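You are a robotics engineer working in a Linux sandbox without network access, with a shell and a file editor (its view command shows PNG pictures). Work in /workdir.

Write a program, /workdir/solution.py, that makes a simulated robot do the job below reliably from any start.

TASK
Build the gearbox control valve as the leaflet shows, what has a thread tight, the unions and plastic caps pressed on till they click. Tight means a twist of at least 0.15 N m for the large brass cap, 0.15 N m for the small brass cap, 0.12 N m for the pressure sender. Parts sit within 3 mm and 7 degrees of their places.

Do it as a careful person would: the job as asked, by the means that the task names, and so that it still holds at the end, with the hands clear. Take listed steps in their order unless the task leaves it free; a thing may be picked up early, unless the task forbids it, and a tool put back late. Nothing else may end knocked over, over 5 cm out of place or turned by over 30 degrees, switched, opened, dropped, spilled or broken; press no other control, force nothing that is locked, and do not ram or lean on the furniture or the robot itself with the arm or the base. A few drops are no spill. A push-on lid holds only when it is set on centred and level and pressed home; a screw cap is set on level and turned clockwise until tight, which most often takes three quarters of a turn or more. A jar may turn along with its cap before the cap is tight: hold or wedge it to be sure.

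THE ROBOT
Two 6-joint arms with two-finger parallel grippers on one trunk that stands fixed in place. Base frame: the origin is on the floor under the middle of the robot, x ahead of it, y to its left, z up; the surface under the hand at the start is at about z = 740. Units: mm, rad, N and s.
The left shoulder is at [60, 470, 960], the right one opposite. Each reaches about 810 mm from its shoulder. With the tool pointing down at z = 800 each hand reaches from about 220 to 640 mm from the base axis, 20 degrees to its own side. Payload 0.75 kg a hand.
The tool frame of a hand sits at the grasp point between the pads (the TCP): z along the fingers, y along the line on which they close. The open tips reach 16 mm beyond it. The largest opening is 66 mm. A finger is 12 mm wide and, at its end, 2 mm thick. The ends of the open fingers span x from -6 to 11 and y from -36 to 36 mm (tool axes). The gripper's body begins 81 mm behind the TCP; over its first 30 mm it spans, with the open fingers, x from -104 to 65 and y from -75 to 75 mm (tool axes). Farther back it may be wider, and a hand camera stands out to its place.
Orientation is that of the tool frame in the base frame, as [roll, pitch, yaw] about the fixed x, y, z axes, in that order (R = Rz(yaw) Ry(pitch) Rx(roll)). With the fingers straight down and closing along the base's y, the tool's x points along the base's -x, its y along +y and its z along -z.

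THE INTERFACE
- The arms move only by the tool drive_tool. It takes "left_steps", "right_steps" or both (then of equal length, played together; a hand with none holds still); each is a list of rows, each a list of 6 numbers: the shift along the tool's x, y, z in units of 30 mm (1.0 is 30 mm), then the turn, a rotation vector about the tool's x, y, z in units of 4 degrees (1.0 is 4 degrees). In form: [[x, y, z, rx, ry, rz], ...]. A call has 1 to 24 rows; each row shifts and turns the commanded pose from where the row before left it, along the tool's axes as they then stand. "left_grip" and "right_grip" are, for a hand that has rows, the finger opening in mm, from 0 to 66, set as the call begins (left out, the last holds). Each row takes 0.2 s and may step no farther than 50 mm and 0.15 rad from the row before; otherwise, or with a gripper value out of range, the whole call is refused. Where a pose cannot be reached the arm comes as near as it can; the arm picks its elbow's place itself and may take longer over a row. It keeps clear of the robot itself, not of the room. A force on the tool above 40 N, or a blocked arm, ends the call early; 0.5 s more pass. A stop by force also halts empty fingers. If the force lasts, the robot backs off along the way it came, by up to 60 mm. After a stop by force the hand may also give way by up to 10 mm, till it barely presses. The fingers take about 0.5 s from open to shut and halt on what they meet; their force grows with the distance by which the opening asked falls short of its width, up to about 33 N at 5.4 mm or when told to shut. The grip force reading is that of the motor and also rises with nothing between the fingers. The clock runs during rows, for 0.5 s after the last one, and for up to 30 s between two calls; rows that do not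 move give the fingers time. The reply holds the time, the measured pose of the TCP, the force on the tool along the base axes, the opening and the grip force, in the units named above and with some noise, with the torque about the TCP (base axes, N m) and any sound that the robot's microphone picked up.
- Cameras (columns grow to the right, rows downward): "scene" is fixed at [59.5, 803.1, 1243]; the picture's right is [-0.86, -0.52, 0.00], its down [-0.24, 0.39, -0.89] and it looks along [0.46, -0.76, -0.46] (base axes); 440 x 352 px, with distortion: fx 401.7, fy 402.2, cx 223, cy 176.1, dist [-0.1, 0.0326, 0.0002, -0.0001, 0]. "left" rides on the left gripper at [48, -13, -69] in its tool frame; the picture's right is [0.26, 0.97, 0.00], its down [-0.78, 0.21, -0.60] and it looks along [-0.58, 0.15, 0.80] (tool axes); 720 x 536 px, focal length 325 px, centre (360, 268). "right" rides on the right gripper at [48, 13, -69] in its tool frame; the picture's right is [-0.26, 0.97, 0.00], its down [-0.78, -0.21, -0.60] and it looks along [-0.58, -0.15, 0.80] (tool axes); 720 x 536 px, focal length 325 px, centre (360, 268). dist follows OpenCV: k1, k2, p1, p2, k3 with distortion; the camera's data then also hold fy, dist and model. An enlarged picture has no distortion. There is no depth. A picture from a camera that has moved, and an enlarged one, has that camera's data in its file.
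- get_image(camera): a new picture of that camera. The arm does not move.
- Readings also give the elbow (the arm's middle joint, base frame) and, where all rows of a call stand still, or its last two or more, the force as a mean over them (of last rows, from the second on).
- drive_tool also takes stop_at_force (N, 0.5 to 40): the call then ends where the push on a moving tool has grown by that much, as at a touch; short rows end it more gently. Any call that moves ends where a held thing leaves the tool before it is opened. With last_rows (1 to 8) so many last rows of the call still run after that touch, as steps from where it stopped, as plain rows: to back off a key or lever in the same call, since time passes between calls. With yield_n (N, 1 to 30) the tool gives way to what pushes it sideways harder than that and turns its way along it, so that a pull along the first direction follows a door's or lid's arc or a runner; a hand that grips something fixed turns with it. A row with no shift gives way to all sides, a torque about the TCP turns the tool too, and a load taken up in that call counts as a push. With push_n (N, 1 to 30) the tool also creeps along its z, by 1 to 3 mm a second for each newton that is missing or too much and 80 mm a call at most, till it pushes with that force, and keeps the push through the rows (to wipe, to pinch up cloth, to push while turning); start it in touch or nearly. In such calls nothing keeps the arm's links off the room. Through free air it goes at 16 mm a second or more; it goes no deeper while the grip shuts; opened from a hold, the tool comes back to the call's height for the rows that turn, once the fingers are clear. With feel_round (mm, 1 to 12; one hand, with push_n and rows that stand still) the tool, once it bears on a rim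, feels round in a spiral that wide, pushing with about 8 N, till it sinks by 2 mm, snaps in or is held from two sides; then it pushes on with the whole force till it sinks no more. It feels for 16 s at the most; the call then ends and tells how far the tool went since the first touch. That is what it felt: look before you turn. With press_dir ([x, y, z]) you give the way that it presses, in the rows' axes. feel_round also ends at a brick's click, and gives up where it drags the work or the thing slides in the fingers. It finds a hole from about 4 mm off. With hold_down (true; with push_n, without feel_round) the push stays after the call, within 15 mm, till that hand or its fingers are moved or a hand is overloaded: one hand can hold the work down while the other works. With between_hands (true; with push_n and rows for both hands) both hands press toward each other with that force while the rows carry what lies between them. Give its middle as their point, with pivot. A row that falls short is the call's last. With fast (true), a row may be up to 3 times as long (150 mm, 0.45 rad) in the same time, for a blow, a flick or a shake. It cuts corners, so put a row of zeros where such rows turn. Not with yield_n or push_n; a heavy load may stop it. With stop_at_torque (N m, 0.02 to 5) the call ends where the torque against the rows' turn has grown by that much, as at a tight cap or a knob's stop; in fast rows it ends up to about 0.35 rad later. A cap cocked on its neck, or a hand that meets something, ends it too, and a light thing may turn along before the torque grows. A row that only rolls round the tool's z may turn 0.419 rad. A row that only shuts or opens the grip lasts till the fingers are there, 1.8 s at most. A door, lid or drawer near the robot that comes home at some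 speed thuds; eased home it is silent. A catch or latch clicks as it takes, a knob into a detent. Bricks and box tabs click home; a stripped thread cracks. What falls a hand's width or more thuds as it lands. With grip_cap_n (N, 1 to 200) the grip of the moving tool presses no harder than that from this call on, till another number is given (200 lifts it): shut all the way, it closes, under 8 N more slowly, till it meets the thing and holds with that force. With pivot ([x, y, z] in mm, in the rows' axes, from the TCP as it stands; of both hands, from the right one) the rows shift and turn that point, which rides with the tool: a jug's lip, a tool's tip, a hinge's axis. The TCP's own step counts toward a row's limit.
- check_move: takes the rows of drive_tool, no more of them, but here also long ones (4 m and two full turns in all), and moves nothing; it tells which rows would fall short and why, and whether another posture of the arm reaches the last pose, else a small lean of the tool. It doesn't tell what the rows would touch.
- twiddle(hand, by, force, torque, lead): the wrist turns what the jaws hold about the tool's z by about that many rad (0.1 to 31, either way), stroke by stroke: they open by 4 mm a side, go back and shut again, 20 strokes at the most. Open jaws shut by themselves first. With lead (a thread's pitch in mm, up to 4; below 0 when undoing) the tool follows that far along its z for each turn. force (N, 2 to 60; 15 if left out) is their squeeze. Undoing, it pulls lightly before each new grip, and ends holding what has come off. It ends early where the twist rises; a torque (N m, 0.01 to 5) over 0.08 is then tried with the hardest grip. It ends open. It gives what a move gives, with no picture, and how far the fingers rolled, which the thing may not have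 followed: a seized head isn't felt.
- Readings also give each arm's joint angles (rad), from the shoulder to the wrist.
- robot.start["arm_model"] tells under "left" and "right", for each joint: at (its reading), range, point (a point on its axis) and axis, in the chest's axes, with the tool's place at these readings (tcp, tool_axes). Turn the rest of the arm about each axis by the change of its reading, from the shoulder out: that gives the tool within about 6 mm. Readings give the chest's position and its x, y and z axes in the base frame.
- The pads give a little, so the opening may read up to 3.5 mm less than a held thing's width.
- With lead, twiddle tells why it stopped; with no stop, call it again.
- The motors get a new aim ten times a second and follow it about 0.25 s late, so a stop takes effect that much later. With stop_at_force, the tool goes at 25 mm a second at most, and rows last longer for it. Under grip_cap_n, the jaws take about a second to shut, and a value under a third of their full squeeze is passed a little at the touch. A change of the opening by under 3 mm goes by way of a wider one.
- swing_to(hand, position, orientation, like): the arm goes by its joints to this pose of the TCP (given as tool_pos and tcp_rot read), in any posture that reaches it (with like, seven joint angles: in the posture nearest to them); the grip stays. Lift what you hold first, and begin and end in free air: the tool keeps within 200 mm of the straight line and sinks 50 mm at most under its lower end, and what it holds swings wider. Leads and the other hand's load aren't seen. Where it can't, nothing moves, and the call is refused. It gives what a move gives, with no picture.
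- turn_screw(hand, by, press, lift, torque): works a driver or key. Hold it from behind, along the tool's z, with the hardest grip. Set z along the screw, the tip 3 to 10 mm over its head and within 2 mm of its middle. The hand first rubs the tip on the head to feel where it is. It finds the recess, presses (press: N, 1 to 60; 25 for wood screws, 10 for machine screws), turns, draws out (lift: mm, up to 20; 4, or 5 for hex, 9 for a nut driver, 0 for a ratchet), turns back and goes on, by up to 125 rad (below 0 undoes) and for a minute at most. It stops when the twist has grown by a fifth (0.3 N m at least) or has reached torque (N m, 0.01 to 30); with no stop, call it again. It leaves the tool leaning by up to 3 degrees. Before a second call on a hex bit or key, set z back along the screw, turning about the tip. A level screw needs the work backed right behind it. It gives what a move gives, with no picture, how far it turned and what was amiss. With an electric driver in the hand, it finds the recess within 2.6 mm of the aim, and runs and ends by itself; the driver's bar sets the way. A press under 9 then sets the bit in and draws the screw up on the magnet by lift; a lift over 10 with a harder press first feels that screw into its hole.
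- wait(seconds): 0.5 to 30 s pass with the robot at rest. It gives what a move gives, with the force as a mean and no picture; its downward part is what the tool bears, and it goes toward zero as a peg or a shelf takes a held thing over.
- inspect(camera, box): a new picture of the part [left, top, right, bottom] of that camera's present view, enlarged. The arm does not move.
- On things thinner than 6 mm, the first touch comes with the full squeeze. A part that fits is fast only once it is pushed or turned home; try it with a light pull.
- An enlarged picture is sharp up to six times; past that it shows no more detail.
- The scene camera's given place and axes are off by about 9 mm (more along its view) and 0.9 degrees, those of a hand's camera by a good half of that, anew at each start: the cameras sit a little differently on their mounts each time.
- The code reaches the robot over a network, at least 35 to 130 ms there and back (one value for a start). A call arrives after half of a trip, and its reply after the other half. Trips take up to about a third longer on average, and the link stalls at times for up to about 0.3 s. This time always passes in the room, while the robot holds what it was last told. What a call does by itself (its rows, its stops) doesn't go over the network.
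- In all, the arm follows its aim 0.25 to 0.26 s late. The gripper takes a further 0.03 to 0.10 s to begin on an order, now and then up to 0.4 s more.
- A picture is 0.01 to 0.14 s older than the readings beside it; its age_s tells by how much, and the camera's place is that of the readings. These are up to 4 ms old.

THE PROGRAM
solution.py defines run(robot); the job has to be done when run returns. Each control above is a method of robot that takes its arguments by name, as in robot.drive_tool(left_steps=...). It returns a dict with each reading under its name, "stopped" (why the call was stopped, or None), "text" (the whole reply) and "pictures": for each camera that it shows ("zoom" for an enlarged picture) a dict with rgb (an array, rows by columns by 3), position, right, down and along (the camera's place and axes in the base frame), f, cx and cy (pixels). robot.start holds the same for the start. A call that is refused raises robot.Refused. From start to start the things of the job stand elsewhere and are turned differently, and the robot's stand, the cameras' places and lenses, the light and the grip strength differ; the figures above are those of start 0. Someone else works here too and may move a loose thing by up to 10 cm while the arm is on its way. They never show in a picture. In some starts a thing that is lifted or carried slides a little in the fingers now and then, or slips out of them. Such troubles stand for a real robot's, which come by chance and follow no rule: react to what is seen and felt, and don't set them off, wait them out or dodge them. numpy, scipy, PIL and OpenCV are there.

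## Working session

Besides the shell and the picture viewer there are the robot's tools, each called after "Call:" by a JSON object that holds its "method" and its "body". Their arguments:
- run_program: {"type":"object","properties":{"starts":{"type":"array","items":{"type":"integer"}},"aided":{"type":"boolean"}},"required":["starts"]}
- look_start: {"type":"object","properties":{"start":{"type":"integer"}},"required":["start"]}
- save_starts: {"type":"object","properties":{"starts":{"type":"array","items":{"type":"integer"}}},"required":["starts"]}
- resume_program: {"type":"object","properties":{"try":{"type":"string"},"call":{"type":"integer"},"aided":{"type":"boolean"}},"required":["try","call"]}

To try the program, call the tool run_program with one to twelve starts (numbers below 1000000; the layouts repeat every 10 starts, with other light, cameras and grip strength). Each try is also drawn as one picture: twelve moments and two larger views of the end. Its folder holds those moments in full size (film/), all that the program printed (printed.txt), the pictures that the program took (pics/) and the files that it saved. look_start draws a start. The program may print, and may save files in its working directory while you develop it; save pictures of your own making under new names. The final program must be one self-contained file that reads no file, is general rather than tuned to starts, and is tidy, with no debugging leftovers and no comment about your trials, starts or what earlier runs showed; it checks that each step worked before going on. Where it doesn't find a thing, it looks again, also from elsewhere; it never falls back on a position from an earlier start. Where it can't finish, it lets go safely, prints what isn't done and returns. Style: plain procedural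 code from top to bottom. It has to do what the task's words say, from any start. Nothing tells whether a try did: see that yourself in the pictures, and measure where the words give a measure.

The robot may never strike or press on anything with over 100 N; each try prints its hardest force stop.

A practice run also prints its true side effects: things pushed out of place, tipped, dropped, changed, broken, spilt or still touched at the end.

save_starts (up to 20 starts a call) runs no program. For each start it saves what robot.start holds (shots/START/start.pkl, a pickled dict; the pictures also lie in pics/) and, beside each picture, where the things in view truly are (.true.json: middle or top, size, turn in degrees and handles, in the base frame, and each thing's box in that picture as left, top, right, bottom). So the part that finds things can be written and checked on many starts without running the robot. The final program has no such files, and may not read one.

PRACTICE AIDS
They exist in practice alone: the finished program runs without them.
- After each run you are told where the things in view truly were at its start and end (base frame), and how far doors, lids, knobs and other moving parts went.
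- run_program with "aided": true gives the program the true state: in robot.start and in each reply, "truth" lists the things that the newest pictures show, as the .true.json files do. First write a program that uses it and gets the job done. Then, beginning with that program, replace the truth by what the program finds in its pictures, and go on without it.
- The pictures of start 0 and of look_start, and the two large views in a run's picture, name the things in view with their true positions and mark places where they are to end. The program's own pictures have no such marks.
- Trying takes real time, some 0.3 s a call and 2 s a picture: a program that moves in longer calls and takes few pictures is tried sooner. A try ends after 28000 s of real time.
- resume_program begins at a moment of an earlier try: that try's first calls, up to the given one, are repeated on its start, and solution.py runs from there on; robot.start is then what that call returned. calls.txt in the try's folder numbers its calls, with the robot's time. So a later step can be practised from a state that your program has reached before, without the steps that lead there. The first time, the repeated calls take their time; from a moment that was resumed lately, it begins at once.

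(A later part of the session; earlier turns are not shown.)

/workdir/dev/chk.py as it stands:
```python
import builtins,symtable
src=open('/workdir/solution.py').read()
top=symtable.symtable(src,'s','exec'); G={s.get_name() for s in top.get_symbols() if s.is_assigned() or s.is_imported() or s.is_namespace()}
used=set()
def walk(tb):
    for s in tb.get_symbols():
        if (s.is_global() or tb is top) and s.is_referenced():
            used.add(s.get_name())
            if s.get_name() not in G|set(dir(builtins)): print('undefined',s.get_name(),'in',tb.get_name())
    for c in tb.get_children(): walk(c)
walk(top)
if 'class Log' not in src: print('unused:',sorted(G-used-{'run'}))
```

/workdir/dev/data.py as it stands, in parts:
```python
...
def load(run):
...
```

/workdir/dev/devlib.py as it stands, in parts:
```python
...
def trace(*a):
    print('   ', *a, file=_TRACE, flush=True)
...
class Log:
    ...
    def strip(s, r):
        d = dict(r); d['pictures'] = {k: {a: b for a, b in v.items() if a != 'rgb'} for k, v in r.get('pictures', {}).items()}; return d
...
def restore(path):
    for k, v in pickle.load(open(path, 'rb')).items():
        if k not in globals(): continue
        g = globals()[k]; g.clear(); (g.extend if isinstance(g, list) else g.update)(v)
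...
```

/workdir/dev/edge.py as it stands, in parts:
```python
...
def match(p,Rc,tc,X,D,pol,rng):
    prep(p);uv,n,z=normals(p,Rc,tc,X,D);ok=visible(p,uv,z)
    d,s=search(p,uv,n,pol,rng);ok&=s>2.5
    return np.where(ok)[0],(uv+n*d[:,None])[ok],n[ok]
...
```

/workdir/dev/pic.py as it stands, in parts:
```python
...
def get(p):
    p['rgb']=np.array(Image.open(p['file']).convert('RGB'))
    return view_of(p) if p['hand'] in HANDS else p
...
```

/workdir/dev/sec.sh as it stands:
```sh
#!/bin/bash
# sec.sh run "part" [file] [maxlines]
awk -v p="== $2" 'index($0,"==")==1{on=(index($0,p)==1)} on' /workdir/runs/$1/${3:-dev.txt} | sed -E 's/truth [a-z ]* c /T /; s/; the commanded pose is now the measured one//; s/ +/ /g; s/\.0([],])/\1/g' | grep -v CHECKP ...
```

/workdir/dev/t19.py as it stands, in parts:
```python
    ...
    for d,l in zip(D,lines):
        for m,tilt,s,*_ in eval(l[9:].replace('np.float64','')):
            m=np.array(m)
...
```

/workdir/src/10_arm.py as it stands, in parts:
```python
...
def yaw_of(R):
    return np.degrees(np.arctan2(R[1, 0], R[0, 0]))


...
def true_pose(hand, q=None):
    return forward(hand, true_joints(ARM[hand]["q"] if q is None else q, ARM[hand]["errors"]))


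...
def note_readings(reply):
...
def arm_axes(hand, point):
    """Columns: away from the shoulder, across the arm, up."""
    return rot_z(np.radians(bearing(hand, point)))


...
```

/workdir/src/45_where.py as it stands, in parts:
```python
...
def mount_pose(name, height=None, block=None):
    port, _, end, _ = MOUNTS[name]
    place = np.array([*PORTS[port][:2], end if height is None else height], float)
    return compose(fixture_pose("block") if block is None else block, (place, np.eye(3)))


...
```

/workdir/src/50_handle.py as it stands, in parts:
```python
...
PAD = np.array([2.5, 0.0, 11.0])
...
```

```bash
cd /workdir && W=190 dev/sec.sh 025_start78 "inlet union" dev.txt 200 | sed 's/np.float64//g; s/\.0\b//g' | awk '/ search/{n++; if(n>2) next} !/ search/{n=0} {print}' | cut -c1-190 | head -40; echo; W=190 dev/sec.sh 025_start60 "spool" dev.txt 200 | sed 's/np.float64//g; s/\.0\b//g' | awk '/ search/{n++; if(n>1) next} !/ search/{n=0} {print}' | head -24
```

```text
== inlet union 46 113.7 cpu 40 wall 260
 first plan right [330. -40. 740.] 8 39 58
 seen [ 0.01 1.06 0.03 0.02 -0.02 -0. ] 0.73 T [525, -93, 765] inblock [189.5 -21.2] z [748, 782] yaw -91 tilt 0
 seen twice [ 0.15 -0.25 0.7 -0.01 -0.01 1.65] 0.69
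 shut t 128.7 p [ 0.21 -0.16 -0.36] [ 0.07 -0.02 -0.28] F [-1.74, -1.34, 3.74] T [0.04, 0.01, -0.02] w 12.6 25.5 
 call 62 drive_tool ['stopped in row 7 (right hand): the held thing left the tool']
TROUBLE the right arm was stopped: stopped in row 7 (right hand): the held thing left the tool T [526, -88, 771] inblock [184.4 -21.2] z [750, 792] yaw -108 tilt 33 [66.3, 0]
 search [([525, -91, 771], 77, (0.47)), ([524, -98, 764], 0, (0.44)), ([524, -99, 768], 111, (0.43)), ([523, -93, 771], 113, (0.41))]
 search [([612, 35, 809], 73, (0.43)), ([524, -93, 771], 66, (0.42)), ([526, -91, 770], 87, (0.42)), ([525, -92, 770], 113, (0.41))]
 tumbling ((2.142823930204019), 'right') ((0.00664047538895641), 'right')
 seen [ 1.41 -0.18 -0.83 1.75 0.55 -0.11] 0.25 T [526, -88, 771] inblock [184.4 -21.2] z [750, 792] yaw -108 tilt 33
TROUBLE the inlet union is not where it was T [526, -88, 771] inblock [184.4 -21.2] z [750, 792] yaw -108 tilt 33 [66.3, 27.9]
 search [([597, -28, 751], 114, (0.42)), ([524, -93, 770], 113, (0.41)), ([523, -95, 769], 111, (0.39)), ([589, 4, 807], 110, (0.38))]
 search [([613, 35, 808], 89, (0.41)), ([611, 34, 809], 70, (0.4)), ([523, -95, 770], 89, (0.4)), ([597, -28, 752], 114, (0.39))]
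 tumbling (inf, None) ((0.049135352085632175), 'left')
 seen [-4.54 2.81 6.66 2.57 -0.63 -0.05] 0.38 T [526, -88, 771] inblock [184.4 -21.2] z [750, 792] yaw -108 tilt 33
TROUBLE the inlet union is not where it was T [526, -88, 771] inblock [184.4 -21.2] z [750, 792] yaw -108 tilt 33 [27.8, 66]
 search [([602, 113, 806], 117, (0.49)), ([601, 104, 806], 65, (0.47)), ([601, 113, 806], 68, (0.45)), ([696, 83, 751], 115, (0.44))]
 search [([595, 62, 806], 114, (0.47)), ([591, 63, 810], 69, (0.47)), ([609, 107, 807], 109, (0.43)), ([594, 59, 808], 108, (0.43))]
 tumbling (inf, None) ((0.028259902861224276), 'left')
 seen [-6.77 3.57 6.07 2.49 1.19 -0.02] 0.39 T [526, -88, 771] inblock [184.4 -21.2] z [750, 792] yaw -108 tilt 33
TROUBLE the inlet union is not where it was T [526, -88, 771] inblock [184.4 -21.2] z [750, 792] yaw -108 tilt 33 [28, 66]
 search [([598, 113, 808], 66, (0.48)), ([717, 53, 751], 114, (0.48)), ([598, 107, 808], 67, (0.44)), ([601, 105, 807], 68, (0.43))]
 search [([597, 111, 806], 65, (0.49)), ([599, 58, 804], 114, (0.47)), ([610, 107, 807], 110, (0.46)), ([619, 94, 808], 113, (0.44))]
 tumbling ((0.032747839745317385), 'left') ((0.10725216025468261), 'left')
 seen [ 7.14 0.43 -1.69 -1.06 -0.23 0. ] 0.41 T [526, -88, 771] inblock [184.4 -21.2] z [750, 792] yaw -108 tilt 33
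 seen twice [ 0.46 0. -0.13 -0.11 -0.79 -0.05] 0.39
 shut t 1746.4 p [0.63 0.24 0.46] [-0.34 -0.53 -0.08] F [1.41, -1.87, 1.82] T [0.05, -0.01, 0.03] w 0 19.8 
TROUBLE the fingers closed on no inlet union T [526, -88, 771] inblock [184.4 -21.2] z [750, 792] yaw -108 tilt 33 [0, 66]
 search [([734, 211, 755], 66, (0.46)), ([718, 205, 755], 66, (0.46)), ([609, 103, 807], 108, (0.44)), ([719, 203, 752], 110, (0.43))]
 search [([592, 55, 806], 113, (0.5)), ([591, 62, 809], 70, (0.45)), ([610, 108, 807], 109, (0.44)), ([647, 17, 751], 112, (0.43))]
 tumbling (inf, None) ((0.11650212321435646), 'left')
 seen [ 0.2 0.32 4.31 -1.2 -1.36 -0. ] 0.24 T [526, -88, 771] inblock [184.4 -21.2] z [750, 792] yaw -108 tilt 33
TROUBLE the inlet union is not where it was T [526, -88, 771] inblock [184.4 -21.2] z [750, 792] yaw -108 tilt 33 [28.1, 66]
RESULT GAVE UP the inlet union could not be mounted
END 0 0 [] 2160.8 cpu 1933 wall 4620

== spool 935 1512.3 cpu 163 wall 2359
 left plan 0 8 -3 -32 0
 seen [-0.25 0. 0.17 0.1 -0.05 -0.52] 0.87 T [579, 439, 774] inblock [-331. -6.5] z [744, 805] yaw -100 tilt 0
 seen twice [-0.26 0.48 -1.05 0.02 -0. 2.6 ] 0.77
 shut t 1524.6 p [ 0.05 -0.26 0.56] [-0.11 -0.02 0.19] F [1.67, -0.19, 5.63] T [-0.08, 0.22, 0.02] w 12.8 32.2 
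RESULT dropped spool 70 T [592, 439, 781] inblock [-334.6 6. ] z [745, 816] yaw -105 tilt 32
TROUBLE dropped T [592, 439, 781] inblock [-334.6 6. ] z [745, 816] yaw -105 tilt 32 [0, 30.8]
 search [([596, 446, 770], 83, (0.52)), ([590, 446, 787], 1, (0.46)), ([585, 446, 774], 110, (0.44)), ([593, 447, 773], 82, (0.43))]
 tumbling ((1.1184949423606947), 'left') ((0.003723043585430645), 'left')
 seen [ 7.39 -0.87 1.83 0.64 0.93 -0.08] 0.27 T [592, 439, 781] inblock [-334.6 6. ] z [745, 816] yaw -105 tilt 32
TROUBLE the spool is not where it was T [592, 439, 781] inblock [-334.6 6. ] z [745, 816] yaw -105 tilt 32 [28, 65.4]
 search [([583, 449, 772], 82, (0.46)), ([589, 451, 771], 84, (0.42)), ([595, 441, 775], 112, (0.42)), ([619, 453, 756], 109, (0.42))]
 tumbling (inf, None) ((1.6621738189498334), 'right')
TROUBLE the spool lies where it can't be gripped T [592, 439, 781] inblock [-334.6 6. ] z [745, 816] yaw -105 tilt 32 [65.8, 65.4]
 search [([700, 43, 754], 83, (0.52)), ([708, 60, 756], 108, (0.48)), ([704, 40, 754], 106, (0.48)), ([716, 81, 756], 109, (0.46))]
 left plan 0 8 -2 -32 0
 seen [-4.46 11.05 -0.15 -0.02 -0.01 -1.68] 0.38 T [592, 439, 781] inblock [-334.6 6. ] z [745, 816] yaw -105 tilt 32
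TROUBLE the spool is not where it was T [592, 439, 781] inblock [-334.6 6. ] z [745, 816] yaw -105 tilt 32 [32.1, 65.4]
 search [([598, 453, 775], 106, (0.34)), ([578, 445, 774], 0, (0.32)), ([592, 450, 773], 85, (0.32)), ([597, 452, 772], 82, (0.32))]
 tumbling (inf, None) ((1.2223322299555919), 'left')
TROUBLE the spool lies where it can't be gripped T [592, 439, 781] inblock [-334.6 6. ] z [745, 816] yaw -105 tilt 32 [65.8, 65.4]
 search [([691, 38, 755], 104, (0.47)), ([664, 24, 755], 85, (0.47)), ([700, 45, 755], 107, (0.45)), ([698, 35, 753], 87, (0.44))]
 tumbling ((1.2671396314135435), 'right') ((1.1896168773396083), 'right')
TROUBLE the spool lies where it can't be gripped T [592, 439, 781] inblock [-334.6 6. ] z [745, 816] yaw -105 tilt 32 [65.8, 65.4]
```

```bash
cd /workdir && W=200 dev/sec.sh 025_start63 "pressure sender" trace.txt 400 | sed 's/np.float64//g; s/\.0\b//g' | grep -v "lower\|lift\|sink" | head -50 | cut -c1-200;  W=200 dev/sec.sh 025_start69 "outlet union" dev.txt 400 | sed 's/np.float64//g; s/\.0\b//g' | awk '/ search/{n++; if(n>1) next} !/ search/{n=0} {print}' | tail -32 | cut -c1-170
```

```text
== pressure sender 448 814 cpu 83 wall 1430
 first plan right [330. -40. 740.] 8 26 58
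 seen [-1.51 2.36 0.42 -0.06 -0.06 -1.84] 0.6 T [570, -225, 768] inblock [336.5 27.7] z [750, 787] yaw -91 tilt 0
 seen twice [ 0.46 -1.03 1.74 0.02 -0.02 0.23] 0.61
 shut t 833.1 p [ 3.7 1.49 -0.32] [ 0.4 -0.56 0.11] F [3.19, 1.87, 7.16] T [-0.16, 0.31, -0.04] w 18.8 26.5 
 in hand [ 0.07 0.03 0.24 0.09 -0.19 -0.16] 0.74 132 slid [ 0.15 0.04 0.31 0.28 -0.45 -0.29] 0.75 133
 carried T [339, -40, 776] inblock [ 117.6 -171.5] z [757, 795] yaw -59 tilt 1
 stood [-0.91 -0.49 0.82] [-4.3 -7.8 9.7]
 left plan 0 20 -62 -44 30
 seen [ 0.98 0.76 0.1 -0.14 0.13 1.53] 0.54 T [335, -38, 758] inblock [ 115. -175.1] z [740, 777] yaw -59 tilt 0
 seen twice [-0.18 0.25 0.22 0.21 0.15 3.96] 0.57
 shut t 868.2 p [-0.83 -0.64 0.26] [ 0.08 -0.02 -0.44] F [-0.78, 1.23, 4.31] T [0.18, 0.08, -0.02] w 18.6 26.9 
 in hand [ 0.37 0.27 -1.93 -0.19 0.87 -0.4 ] 0.42 79 slid [ 0.04 -0.03 -1.74 -0.05 -0.66 -4.24] 0.71 136
 carried T [529, 26, 821] inblock [82.2 26.5] z [802, 839] yaw -42 tilt 1 stretch 583
 block seen [-0.29 -0.29 0.07 0.14 0.41 0.2 ] 0.72 131 8
 sunk [ 0.37 -0.17 -0.37] way 4 [-0.57 0.64]
 enter 0 from [ 0.15 -0.3 -0.24] to [ 0.37 -0.17 -0.37] 4
 pull [-0. -0.1 0. ] -0.6 -9.4
TROUBLE the pressure sender is not at its port T [524, 32, 811] inblock [75.4 22.5] z [793, 830] yaw -73 tilt 0 [2.8, 32.5]
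 search [([519, 27, 809], 0, (0.79)), ([521, 25, 806], 88, (0.36)), ([579, -57, 750], 87, (0.34)), ([574, 2, 752], 86, (0.31))]
 left plan 0 22 -44 -44 30
 seen [ 0.43 -0.05 -0.12 0.01 0.07 -1.15] 0.7 T [524, 32, 811] inblock [75.4 22.5] z [793, 830] yaw -73 tilt 0
 seen twice [ 0.06 -0.08 -0.06 -0.05 0.11 -0.76] 0.69
 shut t 952 p [-0.06 0.08 -0.59] [ 0.04 0.23 -0.1 ] F [-3.47, 2.98, 3.75] T [0.21, 0.09, -0.01] w 18.8 27.1 
TROUBLE the pressure sender does not come up T [522, 31, 811] inblock [75.9 22.7] z [793, 830] yaw -73 tilt 0 [32.6, 44.5]
 search [([517, 27, 810], 0, (0.78)), ([517, 27, 810], 0, (0.78)), ([569, -55, 751], 92, (0.38)), ([518, 30, 806], 93, (0.34))]
 left plan 0 20 -44 -44 30
 seen [-0.07 -0.43 -0.15 -0. -0.08 -0.19] 0.65 T [522, 31, 811] inblock [75.9 22.7] z [793, 830] yaw -73 tilt 0
 seen twice [ 0.1 -0. -0.26 0.09 -0.15 -1.1 ] 0.67
 shut t 1009.9 p [-0.5 0.71 0.99] [0.13 0.36 0.14] F [-3.77, 3.16, 3.31] T [0.2, 0.05, 0.03] w 18.6 26.7 
TROUBLE the pressure sender does not come up T [520, 30, 811] inblock [76.7 21.5] z [793, 830] yaw -72 tilt 0 [32.7, 56.4]
 search [([516, 26, 809], 0, (0.85)), ([560, -35, 752], 86, (0.33)), ([566, 5, 751], 95, (0.32)), ([528, 12, 806], 90, (0.31))]
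 left plan 0 20 -44 -44 30
 seen [ 0.49 0.18 0.06 -0.05 0.11 -1.16] 0.61 T [520, 30, 811] inblock [76.7 21.5] z [793, 830] yaw -72 tilt 0
 seen twice [ 0.05 -0.13 0.45 -0.09 0.05 -1.8 ] 0.6
 shut t 1068.6 p [ 0.18 -0.24 -0.59] [-0.09 0.01 0.14] F [-2.1, 2.16, 3.61] T [0.16, -0.06, 0.04] w 18.4 27.2 
TROUBLE the pressure sender does not come up T [520, 30, 811] inblock [76.7 21.5] z [793, 830] yaw -72 tilt 0 [32.5, 65.4]
 search [([516, 26, 809], 0, (0.77)), ([518, 23, 806], 91, (0.35)), ([522, 29, 805], 93, (0.34)), ([525, 14, 808], 90, (0.32))]
 left plan 0 20 -44 -44 30
 seen [ 0.56 -0.03 0.43 -0.02 0.07 1.1 ] 0.7 T [520, 30, 811] inblock [76.7 21.5] z [793, 830] yaw -72 tilt 0
 seen twice [-0.09 0.01 -0.14 -0.03 0.04 -1.32] 0.64
 shut t 1128.5 p [-0.32 0.28 -0.83] [-0.05 0.15 -0.11] F [-4.25, 3.99, 2.81] T [0.11, 0.11, -0.03] w 18.5 27.2 
MOVED call 583 valve block [490, 103, 774] -81 0 -> [487, 102, 775] -83 0
MOVED call 583 large brass cap [508, 132, 808] -37 0 -> [505, 131, 808] -38 0
MOVED call 583 small brass cap [517, 79, 808] -40 0 -> [513, 77, 808] -42 0
TROUBLE the pressure sender does not come up T [518, 29, 811] inblock [76.2 21.9] z [793, 830] yaw -72 tilt 0 [32.6, 65.4]
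 search [([514, 25, 809], 0, (0.79)), ([516, 24, 805], 93, (0.33)), ([516, 27, 805], 97, (0.32)), ([525, 12, 806], 89, (0.32))]
 left plan 0 20 -44 -44 30
 seen [ 0.61 0.11 0.25 -0.04 0.09 0.4 ] 0.64 T [518, 29, 811] inblock [76.2 21.9] z [793, 830] yaw -72 tilt 0
 seen twice [ 0.05 -0.04 0.5 -0.08 0.19 -0.41] 0.61
 seen twice [-0.06 0.55 -0.08 0.27 -0.04 -0.36] 0.6
 shut t 862 p [-0.5 -0.93 0.8 ] [-0.11 -0.1 -0.37] F [-5.42, 6.75, 2.86] T [0.04, -0.02, -0.02] w 8.1 33.2 
 to spot 0.02 [320. -70. 740.] -30 lean 54
 carried T [322, -67, 775] inblock [ 135.5 -273.7] z [758, 792] yaw -137 tilt 1
 stood [ 2.08 -1.3 2.57] [-1.6 4.8 4.4]
 search [([324, -69, 757], 0, (0.77)), ([324, -69, 757], 0, (0.77)), ([327, -66, 752], 65, (0.49)), ([325, -65, 753], 85, (0.48))]
 left plan 0 22 -64 -40 0
 seen [-1.35 0.95 0.08 -0.02 -0. 0.01] 0.85 T [325, -68, 757] inblock [ 137. -270.9] z [740, 774] yaw -137 tilt 0
 seen twice [ 0.15 0.05 0.47 -0.14 0.08 -0.03] 0.77
 shut t 935.3 p [ 0.47 -1.49 0.53] [-0.26 -0.23 0.11] F [-0.08, -0.45, 5.13] T [0.17, 0.13, -0.04] w 8.4 32.9 
 in hand [-0.2 -0.25 0.3 -0.22 0.41 0.01] 0.7 81 slid [ 0.09 0.12 1.47 -0.83 2.04 -0.02] 0.73 82
 carried T [559, 52, 829] inblock [ 59.5 -19.6] z [812, 846] yaw -113 tilt 1 stretch 582
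 block seen [ 0.24 -0.11 0.48 -0.17 0.15 0.04] 0.89 154 1
 sunk [ 1.05 -0.63 -0.26] way 6.5 [0.02 0.18]
 enter 0 from [ 1.24 -0.92 -0.25] to [ 1.05 -0.63 -0.26] 6.5
 in hand [-1.2 -0.65 -0.84 -0.38 0.29 -0.02] 0.59 66 slid [-3.81 -1.68 -1.03 -1.05 4.84 -0.06] 0.65 68
 carried T [561, 51, 826] inblock [ 60.8 -17.8] z [808, 843] yaw -114 tilt 2 stretch 584
 block seen [-0.14 0.33 0.19 -0.22 0.15 -0.02] 0.87 156 1
 sunk [ 0.09 0.01 -1.48] way 6.5 [-0.13 -0.01]
 enter 1 from [-0.66 -0.18 -0.36] to [ 0.09 0.01 -1.48] 6.5
 in hand [-0.57 -0.35 -0.17 -0.43 0.08 0. ] 0.68 76 slid [-0.71 -0.31 -0.25 0.43 -0.06 -0.01] 0.67 74
 carried T [561, 52, 829] inblock [ 59.8 -17.7] z [812, 847] yaw -114 tilt 2 stretch 584
 block seen [ 0.23 -0.05 0.31 -0.09 0.13 0.02] 0.88 141 1
 sunk [-0.2 0.31 -5.91] way 6.5 [-0. 0.06]
 enter 2 from [ 0.54 0.52 -0.66] to [ 0.9 0.31 -5.91] 6.5
 block seen [-0.16 -0.06 0.21 -0.21 0.01 0. ] 0.87 232 1
 seat 2 0.46 at end 0.46
 call 379 drive_tool ['heard: snap']
 pressed from [0.77 0.18 2.6 ] lean 20 2 ['snap']
 block seen [-0.1 -0.02 0.36 -0.13 0.04 0.04] 0.94 170 1
 seat 1 0.57 at end 0.57
 done T [553, 59, 802] inblock [ 51.6 -24.3] z [785, 819] yaw -114 tilt 0
```

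```bash
cd /workdir/dev && cat > an26.py <<'E'
from pic import *
run=sys.argv[1]; a,b=int(sys.argv[2]),int(sys.argv[3]); name=sys.argv[4]; hand='left'
L=pickle.load(open(f'/workdir/runs/{run}/log.pkl','rb')); restore(f'/workdir/runs/{run}/ck_{sys.argv[5]}.pkl')
m=mount_pose(name,0)[0]; A=arm_axes('left',m)
for i in range(a,b):
    n,k,r=L[i]
    if 'left_tool_pos' not in r: print(i,n); continue
    note_readings(r); p,R=true_pose('left')
    print(i,r['time'],len(k.get('left_steps',[])),k.get('left_grip'),'pad',A.T@(p+R@PAD-m),'yaw',round(yaw_of(R)-180)%360-360,'w',r['left_width'],'F',A.T@np.array(r['left_wrist_force']),'Tz',r['left_wrist_torque'][2],r['stopped'] or '',r.get('heard') or '')
E
grep -n "TROUBLE\|CHECKPOINT" ../runs/025_start63/dev.txt | sed -n '6,10p' | cut -c1-100; python3 an26.py 025_start63 500 524 "pressure sender" small_brass_cap | cut -c1-170
```

```text
86:CHECKPOINT large_brass_cap call 300 time 512.1
100:TROUBLE dropped truth small brass cap c [337.0, -43.0, 752.0] inblock [ 120.3 -174. ] z [740.0, 
116:CHECKPOINT small_brass_cap call 448 time 814.0
135:TROUBLE the pressure sender is not at its port truth pressure sender c [524.0, 32.0, 811.0] inbl
141:TROUBLE the pressure sender does not come up truth pressure sender c [522.0, 31.0, 811.0] inbloc
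500 886.0 2 None pad [ 0.08  0.01 28.25] yaw -44 w 18.5 F [2.05 0.03 5.7 ] Tz -0.01  
501 887.1 2 None pad [ 0.13  0.02 28.26] yaw -44 w 18.5 F [2.13 0.53 7.8 ] Tz 0.03  
502 888.1 2 None pad [ 0.08  0.09 28.26] yaw -44 w 18.5 F [6.94 0.44 9.  ] Tz 0.01  
503 889.2 2 None pad [ 0.08  0.1  28.22] yaw -44 w 18.5 F [7.01 0.51 7.8 ] Tz 0.02  
504 890.9 5 None pad [-0.17  0.45 28.39] yaw -74 w 18.5 F [-6.18 -1.51 -2.9 ] Tz 0.04  
505 891.9 2 None pad [-0.1   0.39 28.42] yaw -74 w 18.5 F [11.77  1.76 -9.4 ] Tz -0.03  
506 894.8 11 32.0 pad [ 2.13 -0.74 35.03] yaw -14 w 32.3 F [-12.57   1.08  -0.3 ] Tz 0.02  
507 897.7 11 0.0 pad [ 0.37  0.37 37.59] yaw -74 w 2.8 F [-15.36  -0.49   2.1 ] Tz 0.06  
508 899.2 3 14.8 pad [ 0.94 -0.27 37.1 ] yaw -74 w 14.7 F [-12.26  -1.4    0.5 ] Tz 0.04  
509 903.3 17 None pad [-329.15   62.67   93.28] yaw -25 w 14.7 F [6.18 1.65 0.3 ] Tz 0.02  
510 904.7 0 None pad [-329.49   62.65   93.2 ] yaw -25 w 14.7 F [ 5.39  1.03 -1.8 ] Tz 0.01  
511 908.1 13 66.0 pad [-83.37  13.23 101.42] yaw -62 w 65.7 F [-8.91  0.17 -1.1 ] Tz 0.03  
512 get_image
513 911.6 13 66.0 pad [-82.89 -25.32  66.32] yaw -26 w 65.7 F [ 9.75 -0.46 -1.8 ] Tz 0.04  
514 get_image
515 944.4 10 38.0 pad [-1.72  0.82 59.88] yaw -44 w 37.7 F [-8.2   0.15  0.9 ] Tz 0.01  
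516 get_image
517 946.2 3 None pad [ 2.51  1.02 47.99] yaw -44 w 37.7 F [1.34 0.05 2.5 ] Tz 0.02  
518 947.6 4 None pad [ 0.82  0.06 33.08] yaw -44 w 37.7 F [-3.53  0.21  0.5 ] Tz -0.01  
519 get_image
520 948.7 1 None pad [ 0.23 -0.41 30.33] yaw -44 w 37.7 F [-4.24  0.08  1.4 ] Tz 0.0  
521 949.5 1 None pad [ 0.08 -1.14 28.25] yaw -44 w 37.7 F [-4.18 -0.28  1.6 ] Tz -0.01  
522 950.4 1 None pad [-0.34 -0.14 25.13] yaw -44 w 37.7 F [-4.81 -0.19  0.8 ] Tz -0.01  
523 952.0 4 0.0 pad [-0.11  0.23 25.03] yaw -44 w 18.8 F [-5.82 -1.02  4.9 ] Tz -0.01  
```

```bash
cd /workdir && cat > dev/an27.py <<'E'
import re,glob,numpy as np,sys
np.set_printoptions(precision=1,suppress=True,linewidth=200)
A={}
for f in sorted(sum([glob.glob(f'/workdir/runs/{p}_*/trace.txt') for p in sys.argv[1:]],[])):
    part=None
    for l in open(f):
        if l.startswith('=='): part=re.match(r'== ([a-z ]+) ',l).group(1)
        if l.strip().startswith('stroke'):
            v=[np.array(x.split(),float) for x in re.findall(r'\[(.*?)\]',l)]
            A.setdefault((part,f[14:25]),[]).append(np.r_[v[0],v[1]])
for part in ('large brass cap','small brass cap','pressure sender'):
    print(part)
    R=[np.array(v) for k,v in A.items() if k[0]==part]
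    for i in (0,1,2,3,10): 
        X=np.array([r[i] for r in R if len(r)>i]); print(' stroke',i,'start z',np.percentile(X[:,2],[0,10,50,90,100]),'end z',np.percentile(X[:,5],[0,10,50,90,100]),'start out',np.percentile(X[:,0],[0,50,100]))
    X=np.vstack([r[3:] for r in R]); print(' rest start z',np.percentile(X[:,2],[0,1,10,50,90,99,100]),'end z',np.percentile(X[:,5],[0,1,10,50,90,99,100]),'out',np.percentile(X[:,0],[0,1,50,99,100]))
E
python3 dev/an27.py 022 023 025
```

```text
large brass cap
 stroke 0 start z [-1.4  1.6  2.9  3.9  6.1] end z [-1.   1.5  2.5  3.7  5.6] start out [-0.6  1.2  2.8]
 stroke 1 start z [-0.3  0.2  1.4  3.5  3.9] end z [-0.4 -0.2  1.2  3.1  3.7] start out [-1.6  0.3  3. ]
 stroke 2 start z [-0.1 -0.   0.8  3.6  4.2] end z [-0.5 -0.3  0.6  3.3  4.3] start out [-0.7  0.2  2.3]
 stroke 3 start z [-1.4 -1.1  0.2  3.   3.7] end z [-1.8 -1.2 -0.3  3.   3.8] start out [-1.1  0.4  3. ]
 stroke 10 start z [-1.3 -0.7  0.6  2.9  4.4] end z [-1.5 -0.9  0.1  2.7  4.8] start out [-1.9  0.1  3. ]
 rest start z [-2.8 -1.6 -0.7  0.3  2.9  5.5  5.8] end z [-4.7 -1.9 -0.9  0.1  2.8  5.2  5.8] out [-4.5 -3.6  0.1  6.5  8.4]
small brass cap
 stroke 0 start z [-0.2  1.   2.5  3.6  4.4] end z [-0.1  0.7  2.4  3.3  4.5] start out [-0.6  1.   2.2]
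 stroke 1 start z [-0.3 -0.1  1.3  3.3  4.1] end z [-0.5 -0.3  1.2  3.3  4. ] start out [-1.1  0.7  2.6]
 stroke 2 start z [-1.2  0.1  1.1  3.2  5.3] end z [-1.1 -0.2  1.1  3.2  6. ] start out [-1.4  0.5  2.6]
 stroke 3 start z [-0.4 -0.3  0.5  2.7  4.7] end z [-0.5 -0.4  0.1  2.9  4.3] start out [-0.9  0.8  2.2]
 stroke 10 start z [-1.  -0.5  0.7  3.2  5.8] end z [-1.4 -0.6  0.6  3.2  5.6] start out [-0.8  0.5  2.9]
 rest start z [-1.7 -1.1 -0.5  0.6  3.6  5.8  6.3] end z [-1.9 -1.4 -0.8  0.3  3.7  5.9  6.4] out [-3.8 -2.8  0.3  3.6  4.2]
pressure senderTraceback (most recent call last):
  File "/workdir/dev/an27.py", line 13, in <module>
    R=[np.array(v) for k,v in A.items() if k[0]==part]
       ~~~~~~~~^^^
ValueError: setting an array element with a sequence. The requested array has an inhomogeneous shape after 1 dimensions. The detected shape was (26,) + inhomogeneous part.
```

```bash
cd /workdir && sed -i 's/A.setdefault((part,f\[14:25\]),\[\]).append(np.r_\[v\[0\],v\[1\]\])/if len(v)>1 and len(v[0])==3==len(v[1]): A.setdefault((part,f[14:25]),[]).append(np.r_[v[0],v[1]])/; s/startswith(.stroke.)/startswith("stroke ")/' dev/an27.py && python3 dev/an27.py 022 023 025 | tail -7; grep "stroke " runs/025_start63/trace.txt | head -50 | awk '{print $2,$7,$8,$9,$10,$11,$12,$13,$14}' | head -12; python3 - <<'E'
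import re,glob,numpy as np
# first-stroke z per run
for f in sorted(glob.glob('/workdir/runs/02[35]_*/trace.txt')):
    z=[]
    for l in open(f):
        if l.strip().startswith('stroke '):
            v=[np.array(x.split(),float) for x in re.findall(r'\[(.*?)\]',l)]; z.append(v[0][2])
    if z: print(f[14:25],np.round(np.percentile(z,[10,50,90]),1),end='; ')
E
```

```text
pressure sender
 stroke 0 start z [-1.2 -0.3  2.2  3.5  3.6] end z [-1.1 -0.6  2.   3.5  3.6] start out [-1.3  1.   2.6]
 stroke 1 start z [-1.6  0.1  0.6  2.7  3.7] end z [-1.9 -0.1  0.9  2.6  3.9] start out [-0.9  0.3  2.1]
 stroke 2 start z [-1.   0.   0.6  2.7  2.9] end z [-0.5 -0.4  0.3  2.5  3.7] start out [-1.1  0.3  2.2]
 stroke 3 start z [-1.7 -0.5  0.4  2.6  3.1] end z [-2.4 -0.7  0.4  2.8  3.1] start out [-1.3 -0.1  2.1]
 stroke 10 start z [-1.3 -0.4  0.7  2.4  2.9] end z [-1.  -0.5  0.4  2.4  3. ] start out [-1.3  0.4  3.5]
 rest start z [-3.8 -2.8 -0.8  0.4  2.9  4.8  7.4] end z [-5.8 -3.1 -0.8  0.4  3.4  8.5 11.1] out [-3.  -1.9  0.2  4.7  5.8]
30 [1.91 0.46 3.01] end [ 1.53 -1.15 2.38]
90 [ 0.81 -0.14 1.61] end [ 0.62 -0.17
150 [ 0.62 -0.47 -0.08] end [ 0.43 -0.28
210 [-1.05 1.6 0.28] end [-0.77 0.72 -0.21] 31.4
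270 [-0.06 0.25 -0.89] end [ 0.16 -0.11 -1.32]
330 [-0.02 0.66 0.34] end [ 0.37 -0.11 0.12]
390 [ 0.52 0.67 -0.21] end [ 0.53 -0.21
450 [-0.87 0.25 0.62] end [-0.49 0.57 0.37] 31.7
510 [-0.33 0.18 0.41] end [-0.08 0.18 0.29] 31.7
570 [-0.06 -0.03 0.02] end [-0.17 -0.21 -0.25] 31.9
630 [-0.35 -0.21 -0. ] end [-0.52 0.31 -0.4
690 [ 0.14 0.68 -0.24] end [ 0.21 0.16
023_start30 [-0.6  0.1  0.8]; 023_start31 [-0.9  0.1  1. ]; 023_start32 [-0.3  0.1  1. ]; 023_start34 [-0.7 -0.   1.3]; 023_start35 [-0.7  0.1  1.1]; 023_start36 [-1.1  0.1  1.3]; 023_start37 [-0.8  0.1  0.9]; 023_start38 [-0.7 -0.   0.6]; 023_start39 [-0.5  0.1  0.9]; 025_start60 [-0.7 -0.   0.9]; 025_start62 [-0.6  0.   0.8]; 025_start63 [-0.7  0.   0.8]; 025_start65 [-0.6  0.1  0.9]; 025_start66 [-0.3  0.1  0.7]; 
```

```bash
cd /workdir && W=200 dev/sec.sh 025_start69 "outlet union" trace.txt 400 | sed 's/np.float64//g; s/\.0\b//g' | awk '/ search/{n++; if(n>1) next} !/ search/{n=0} {print}' | awk '/left plan/{on=1} on' | head -64 | tail -52 | cut -c1-150
```

```text
 block seen [ 0.16 -0.07 0.41 -0.24 0.12 0.02] 0.84 177 1
 lower [ 3.21 -1.49 -0.97] 7.3 -5.8 [-2. 12. -8. -1. 2. -3.]
 sink [ 1.86 -1.45 5.64] push 0.1 1.2 [ -2. -2. -13. -2. 5. -2.] [0.52 0.82 0.05]
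 sink [ 1.81 -1.5 5.49] push 1.1 3.1 [ -2. 4. -31. -1. 15. -2.] [0.75 1.06 0.04]
 sink [ 1.94 -1.44 5.5 ] push 2.4 5.3 [ -2. -10. -12. -1. -1. -2.] [0.79 1.1 0.05]
 sink [-0.38 0.17 -0.54] push 4 3 [ 1. -5. -13. -1. -1. -2.] [1.27 1.72 0.21]
 sunk [-0.38 0.17 -7.04] way 6.5 [ 1.72 -1.27]
 enter 0 from [ 3.61 -1.49 -0.97] to [-0.38 0.17 -7.04] 6.5
 block seen [-0.21 -0.05 0.25 -0.26 -0.02 -0.01] 0.87 271 1
 seat -2 0.1 at end 0.1
TROUBLE the outlet union is not seen at its port T [547, 64, 807] inblock [ 45.6 -29.4] z [786, 827] yaw -58 tilt 36 [21.5, 22.5]
 search [([549, 61, 806], 66, (0.53)), ([552, 57, 802], 118, (0.51)), ([616, 73, 807], 89, (0.46)), ([545, 64, 807], 64, (0.46))]
 tumbling ((0.030973015228649294), 'left') ((0.029026984771350704), 'left')
 seen [-0.89 -0.58 1.43 -2.61 2.26 -0.03] 0.47 T [547, 64, 807] inblock [ 45.6 -29.4] z [786, 827] yaw -58 tilt 36
 seen twice [-0.4 -1.01 -0.07 -2.4 1.56 -0.01] 0.36
 lower [-1.82 -0.54 5.1 ] 1.6 -0 [-1. -7. 5. -2. 8. 1.]
 lower [-1.33 -0.84 2.37] 2.1 -0.5 [-2. -5. 4. -4. 8. 2.]
 lower [-1.35 -0.84 0.77] 1.9 0.2 [-3. -6. 3. -5. 11. 3.]
 shut t 377.5 p [-0.61 -2.31 2.27] [-0.29 -0.17 -0.31] F [-3.32, 1.65, 2.65] T [0.06, 0.11, 0.04] w 8.3 33 
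 lift [-0.58 -0.04 0.36] -4.2
 lift [-1.14 -0.03 2.89] -4
 lift [-1.37 0.29 6.03] -4.5
 to spot 0 [320. -70. 740.] 0 lean 27
 carried T [323, -66, 773] inblock [ 134.7 -272.5] z [752, 794] yaw 94 tilt 28
 lower [-0.27 1.35 14.14] 1.4 0.4 [ 4. -7. 4. 5. 5. 2.]
 lower [-0.31 0.81 11.18] 1.4 -0.4 [ 4. -5. 4. 5. 4. 2.]
 lower [ 1.21 -0.05 10.73] 3 1.4 [ 3. -6. -0. 8. 6. -3.]
 lower [ 2.24 -0.27 10.62] 4.8 3.1 [ 3. -7. -5. 8. 9. -3.]
 stood [ 0.73 -2.14 2.62] [-3. 9. 4.8]
 search [([316, -53, 748], 92, (0.58)), ([317, -59, 748], 92, (0.5)), ([315, -58, 749], 109, (0.48)), ([313, -61, 751], 68, (0.44))]
 tumbling ((2.649167436375247), 'left') ((0.0005230298167725564), 'right')
 seen [ 0.64 0.08 0.68 1.87 -0.66 0. ] 0.5 T [318, -53, 750] inblock [ 121.1 -275.2] z [739, 761] yaw 25 tilt 90
 seen twice [ 0.03 -0.23 -0.08 -0.59 -0.28 -0.02] 0.51
 lower [-1. -0.37 5.27] 2.1 -0.8 [-3. -7. -3. -2. 0. 2.]
 lower [-0.72 -0.12 3.97] 2.3 0.3 [ -3. -10. -2. -3. 0. 3.]
 lower [-2.1 0.78 -0.35] 1.5 -1.9 [-2. -6. -1. -2. 2. 4.]
 shut t 796.4 p [-1.92 -1.36 -0.62] [-0.36 0.08 -0.03] F [-1.07, -1.91, 1.87] T [-0.04, 0.04, 0.02] w 8.4 32.8 
 lift [-0.05 -0.1 0.28] -4.2
 lift [0.29 0.04 2.71] -4
 lift [0.44 0.31 7.08] -4.3
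 to spot 0.06 [320. -70. 740.] 0 lean 11
 carried T [320, -74, 773] inblock [ 142.1 -276.9] z [759, 787] yaw -31 tilt 89
 lower [-1.48 0.31 11.2 ] 2.3 -1.5 [-2. -4. 5. 2. 2. -4.]
 lower [-0.92 0.25 9.61] 2.8 -0.4 [-2. -6. 6. 2. 0. -3.]
 lower [-0.26 0.36 7.29] 3.8 -0.4 [-1. -3. 2. 2. 4. -3.]
 lower [0.47 0.51 7.14] 6.6 1.8 [-1. -7. 0. 4. 8. -2.]
 lower [1.42 0.49 6.72] 7.7 3 [ 3. -10. -2. 3. 11. 0.]
 stood [ 0.36 1.46 -1.28] [-4.3 -7.1 7.7]
 search [([319, -72, 750], 89, (0.81)), ([316, -76, 750], 93, (0.59)), ([316, -78, 750], 70, (0.45)), ([317, -76, 751], 65, (0.4))]
 tumbling ((0.04468758544471223), 'left') ((0.0003124145552877735), 'right')
 seen [ 1.22 0.14 -0.33 2.64 -0.55 0.03] 0.71 T [321, -70, 750] inblock [ 138.3 -275.2] z [736, 764] yaw -33 tilt 90
 seen twice [-0.06 0.55 -0.08 0.27 -0.04 -0.36] 0.6
```

```bash
cd /workdir; cat build.sh; wc -l src/*.py; ls dev runs
```

```text
#!/bin/bash
# build.sh [experiment]   (lines ending in #DEV are dropped from the final program)
cd /workdir
if [ -z "$1" ]; then cat src/*.py | grep -v '#DEV$' > solution.py; else cat src/[1-8]*.py dev/devlib.py dev/$1.py > solution.py; fi
python3 -m py_compile solution.py && wc -l solution.py
python3 dev/chk.py
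  366 src/10_arm.py
  378 src/20_see.py
   80 src/30_survey.py
  115 src/40_parts.py
  226 src/45_where.py
  311 src/50_handle.py
  317 src/60_mount.py
   17 src/90_run.py
 1810 total
dev:
an1.py
an10.py
an11.py
an12.py
an13.py
an14.py
an15.py
an16.py
an17.py
an18.py
an19.py
an2.py
an20.py
an21.py
an22.py
an23.py
an24.py
an25.py
an26.py
an27.py
an3.py
an4.py
an5.py
an6.py
an7.py
an8.py
an9.py
ba1.pkl
ba1.py
ba2.pkl
ba2.py
chk.py
data.py
devlib.py
ds.py
dsl.py
e1.py
e10.py
e11.py
e12.py
e13.py
e14.py
e15.py
e16.py
e2.py
e3.py
e4.py
e5.py
e6.py
e7.py
e8.py
e9.py
edge.py
fing1.py
fing2.py
fk.py
inhand.pkl
kin.py
lib0.py
mock.py
off.py
pic.py
prof1.py
prof2.py
raw.py
reach.py
reach2.py
rect.py
searches.pkl
sec.sh
shp.py
t1.py
t10.py
t11.py
t12.py
t13.py
t14.py
t15.py
t16.py
t17.py
t18.py
t19.py
t2.py
t20.py
t3.py
t4.py
t5.py
t6.py
t7.py
t8.py
t9.py
zoom.pkl

runs:
002_start0
003_start0
004_start0
005_start0
006_start0
006_start4
006_start6
007_start0
007_start4
007_start6
008_start0
008_start2
008_start7
009_start0
010_start0
011_start0
011_start8
012_start0
013_start8
014_start8
015_start8
016_start8
017_start8
018_start8
019_start8
020_start0
020_start4
020_start5
020_start8
021_start10
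021_start11
021_start12
021_start13
021_start14
021_start15
021_start16
021_start17
021_start18
021_start19
022_start20
022_start21
022_start22
022_start23
022_start24
022_start25
022_start26
022_start27
022_start28
022_start29
023_start30
023_start31
023_start32
023_start33
023_start34
023_start35
023_start36
023_start37
023_start38
023_start39
024_start40
024_start41
024_start42
024_start43
024_start44
024_start45
024_start46
024_start47
024_start48
024_start49
024_start57
024_start58
025_start60
025_start62
025_start63
025_start65
025_start66
025_start67
025_start68
025_start69
025_start77
025_start78
025_start87
025_start88
```

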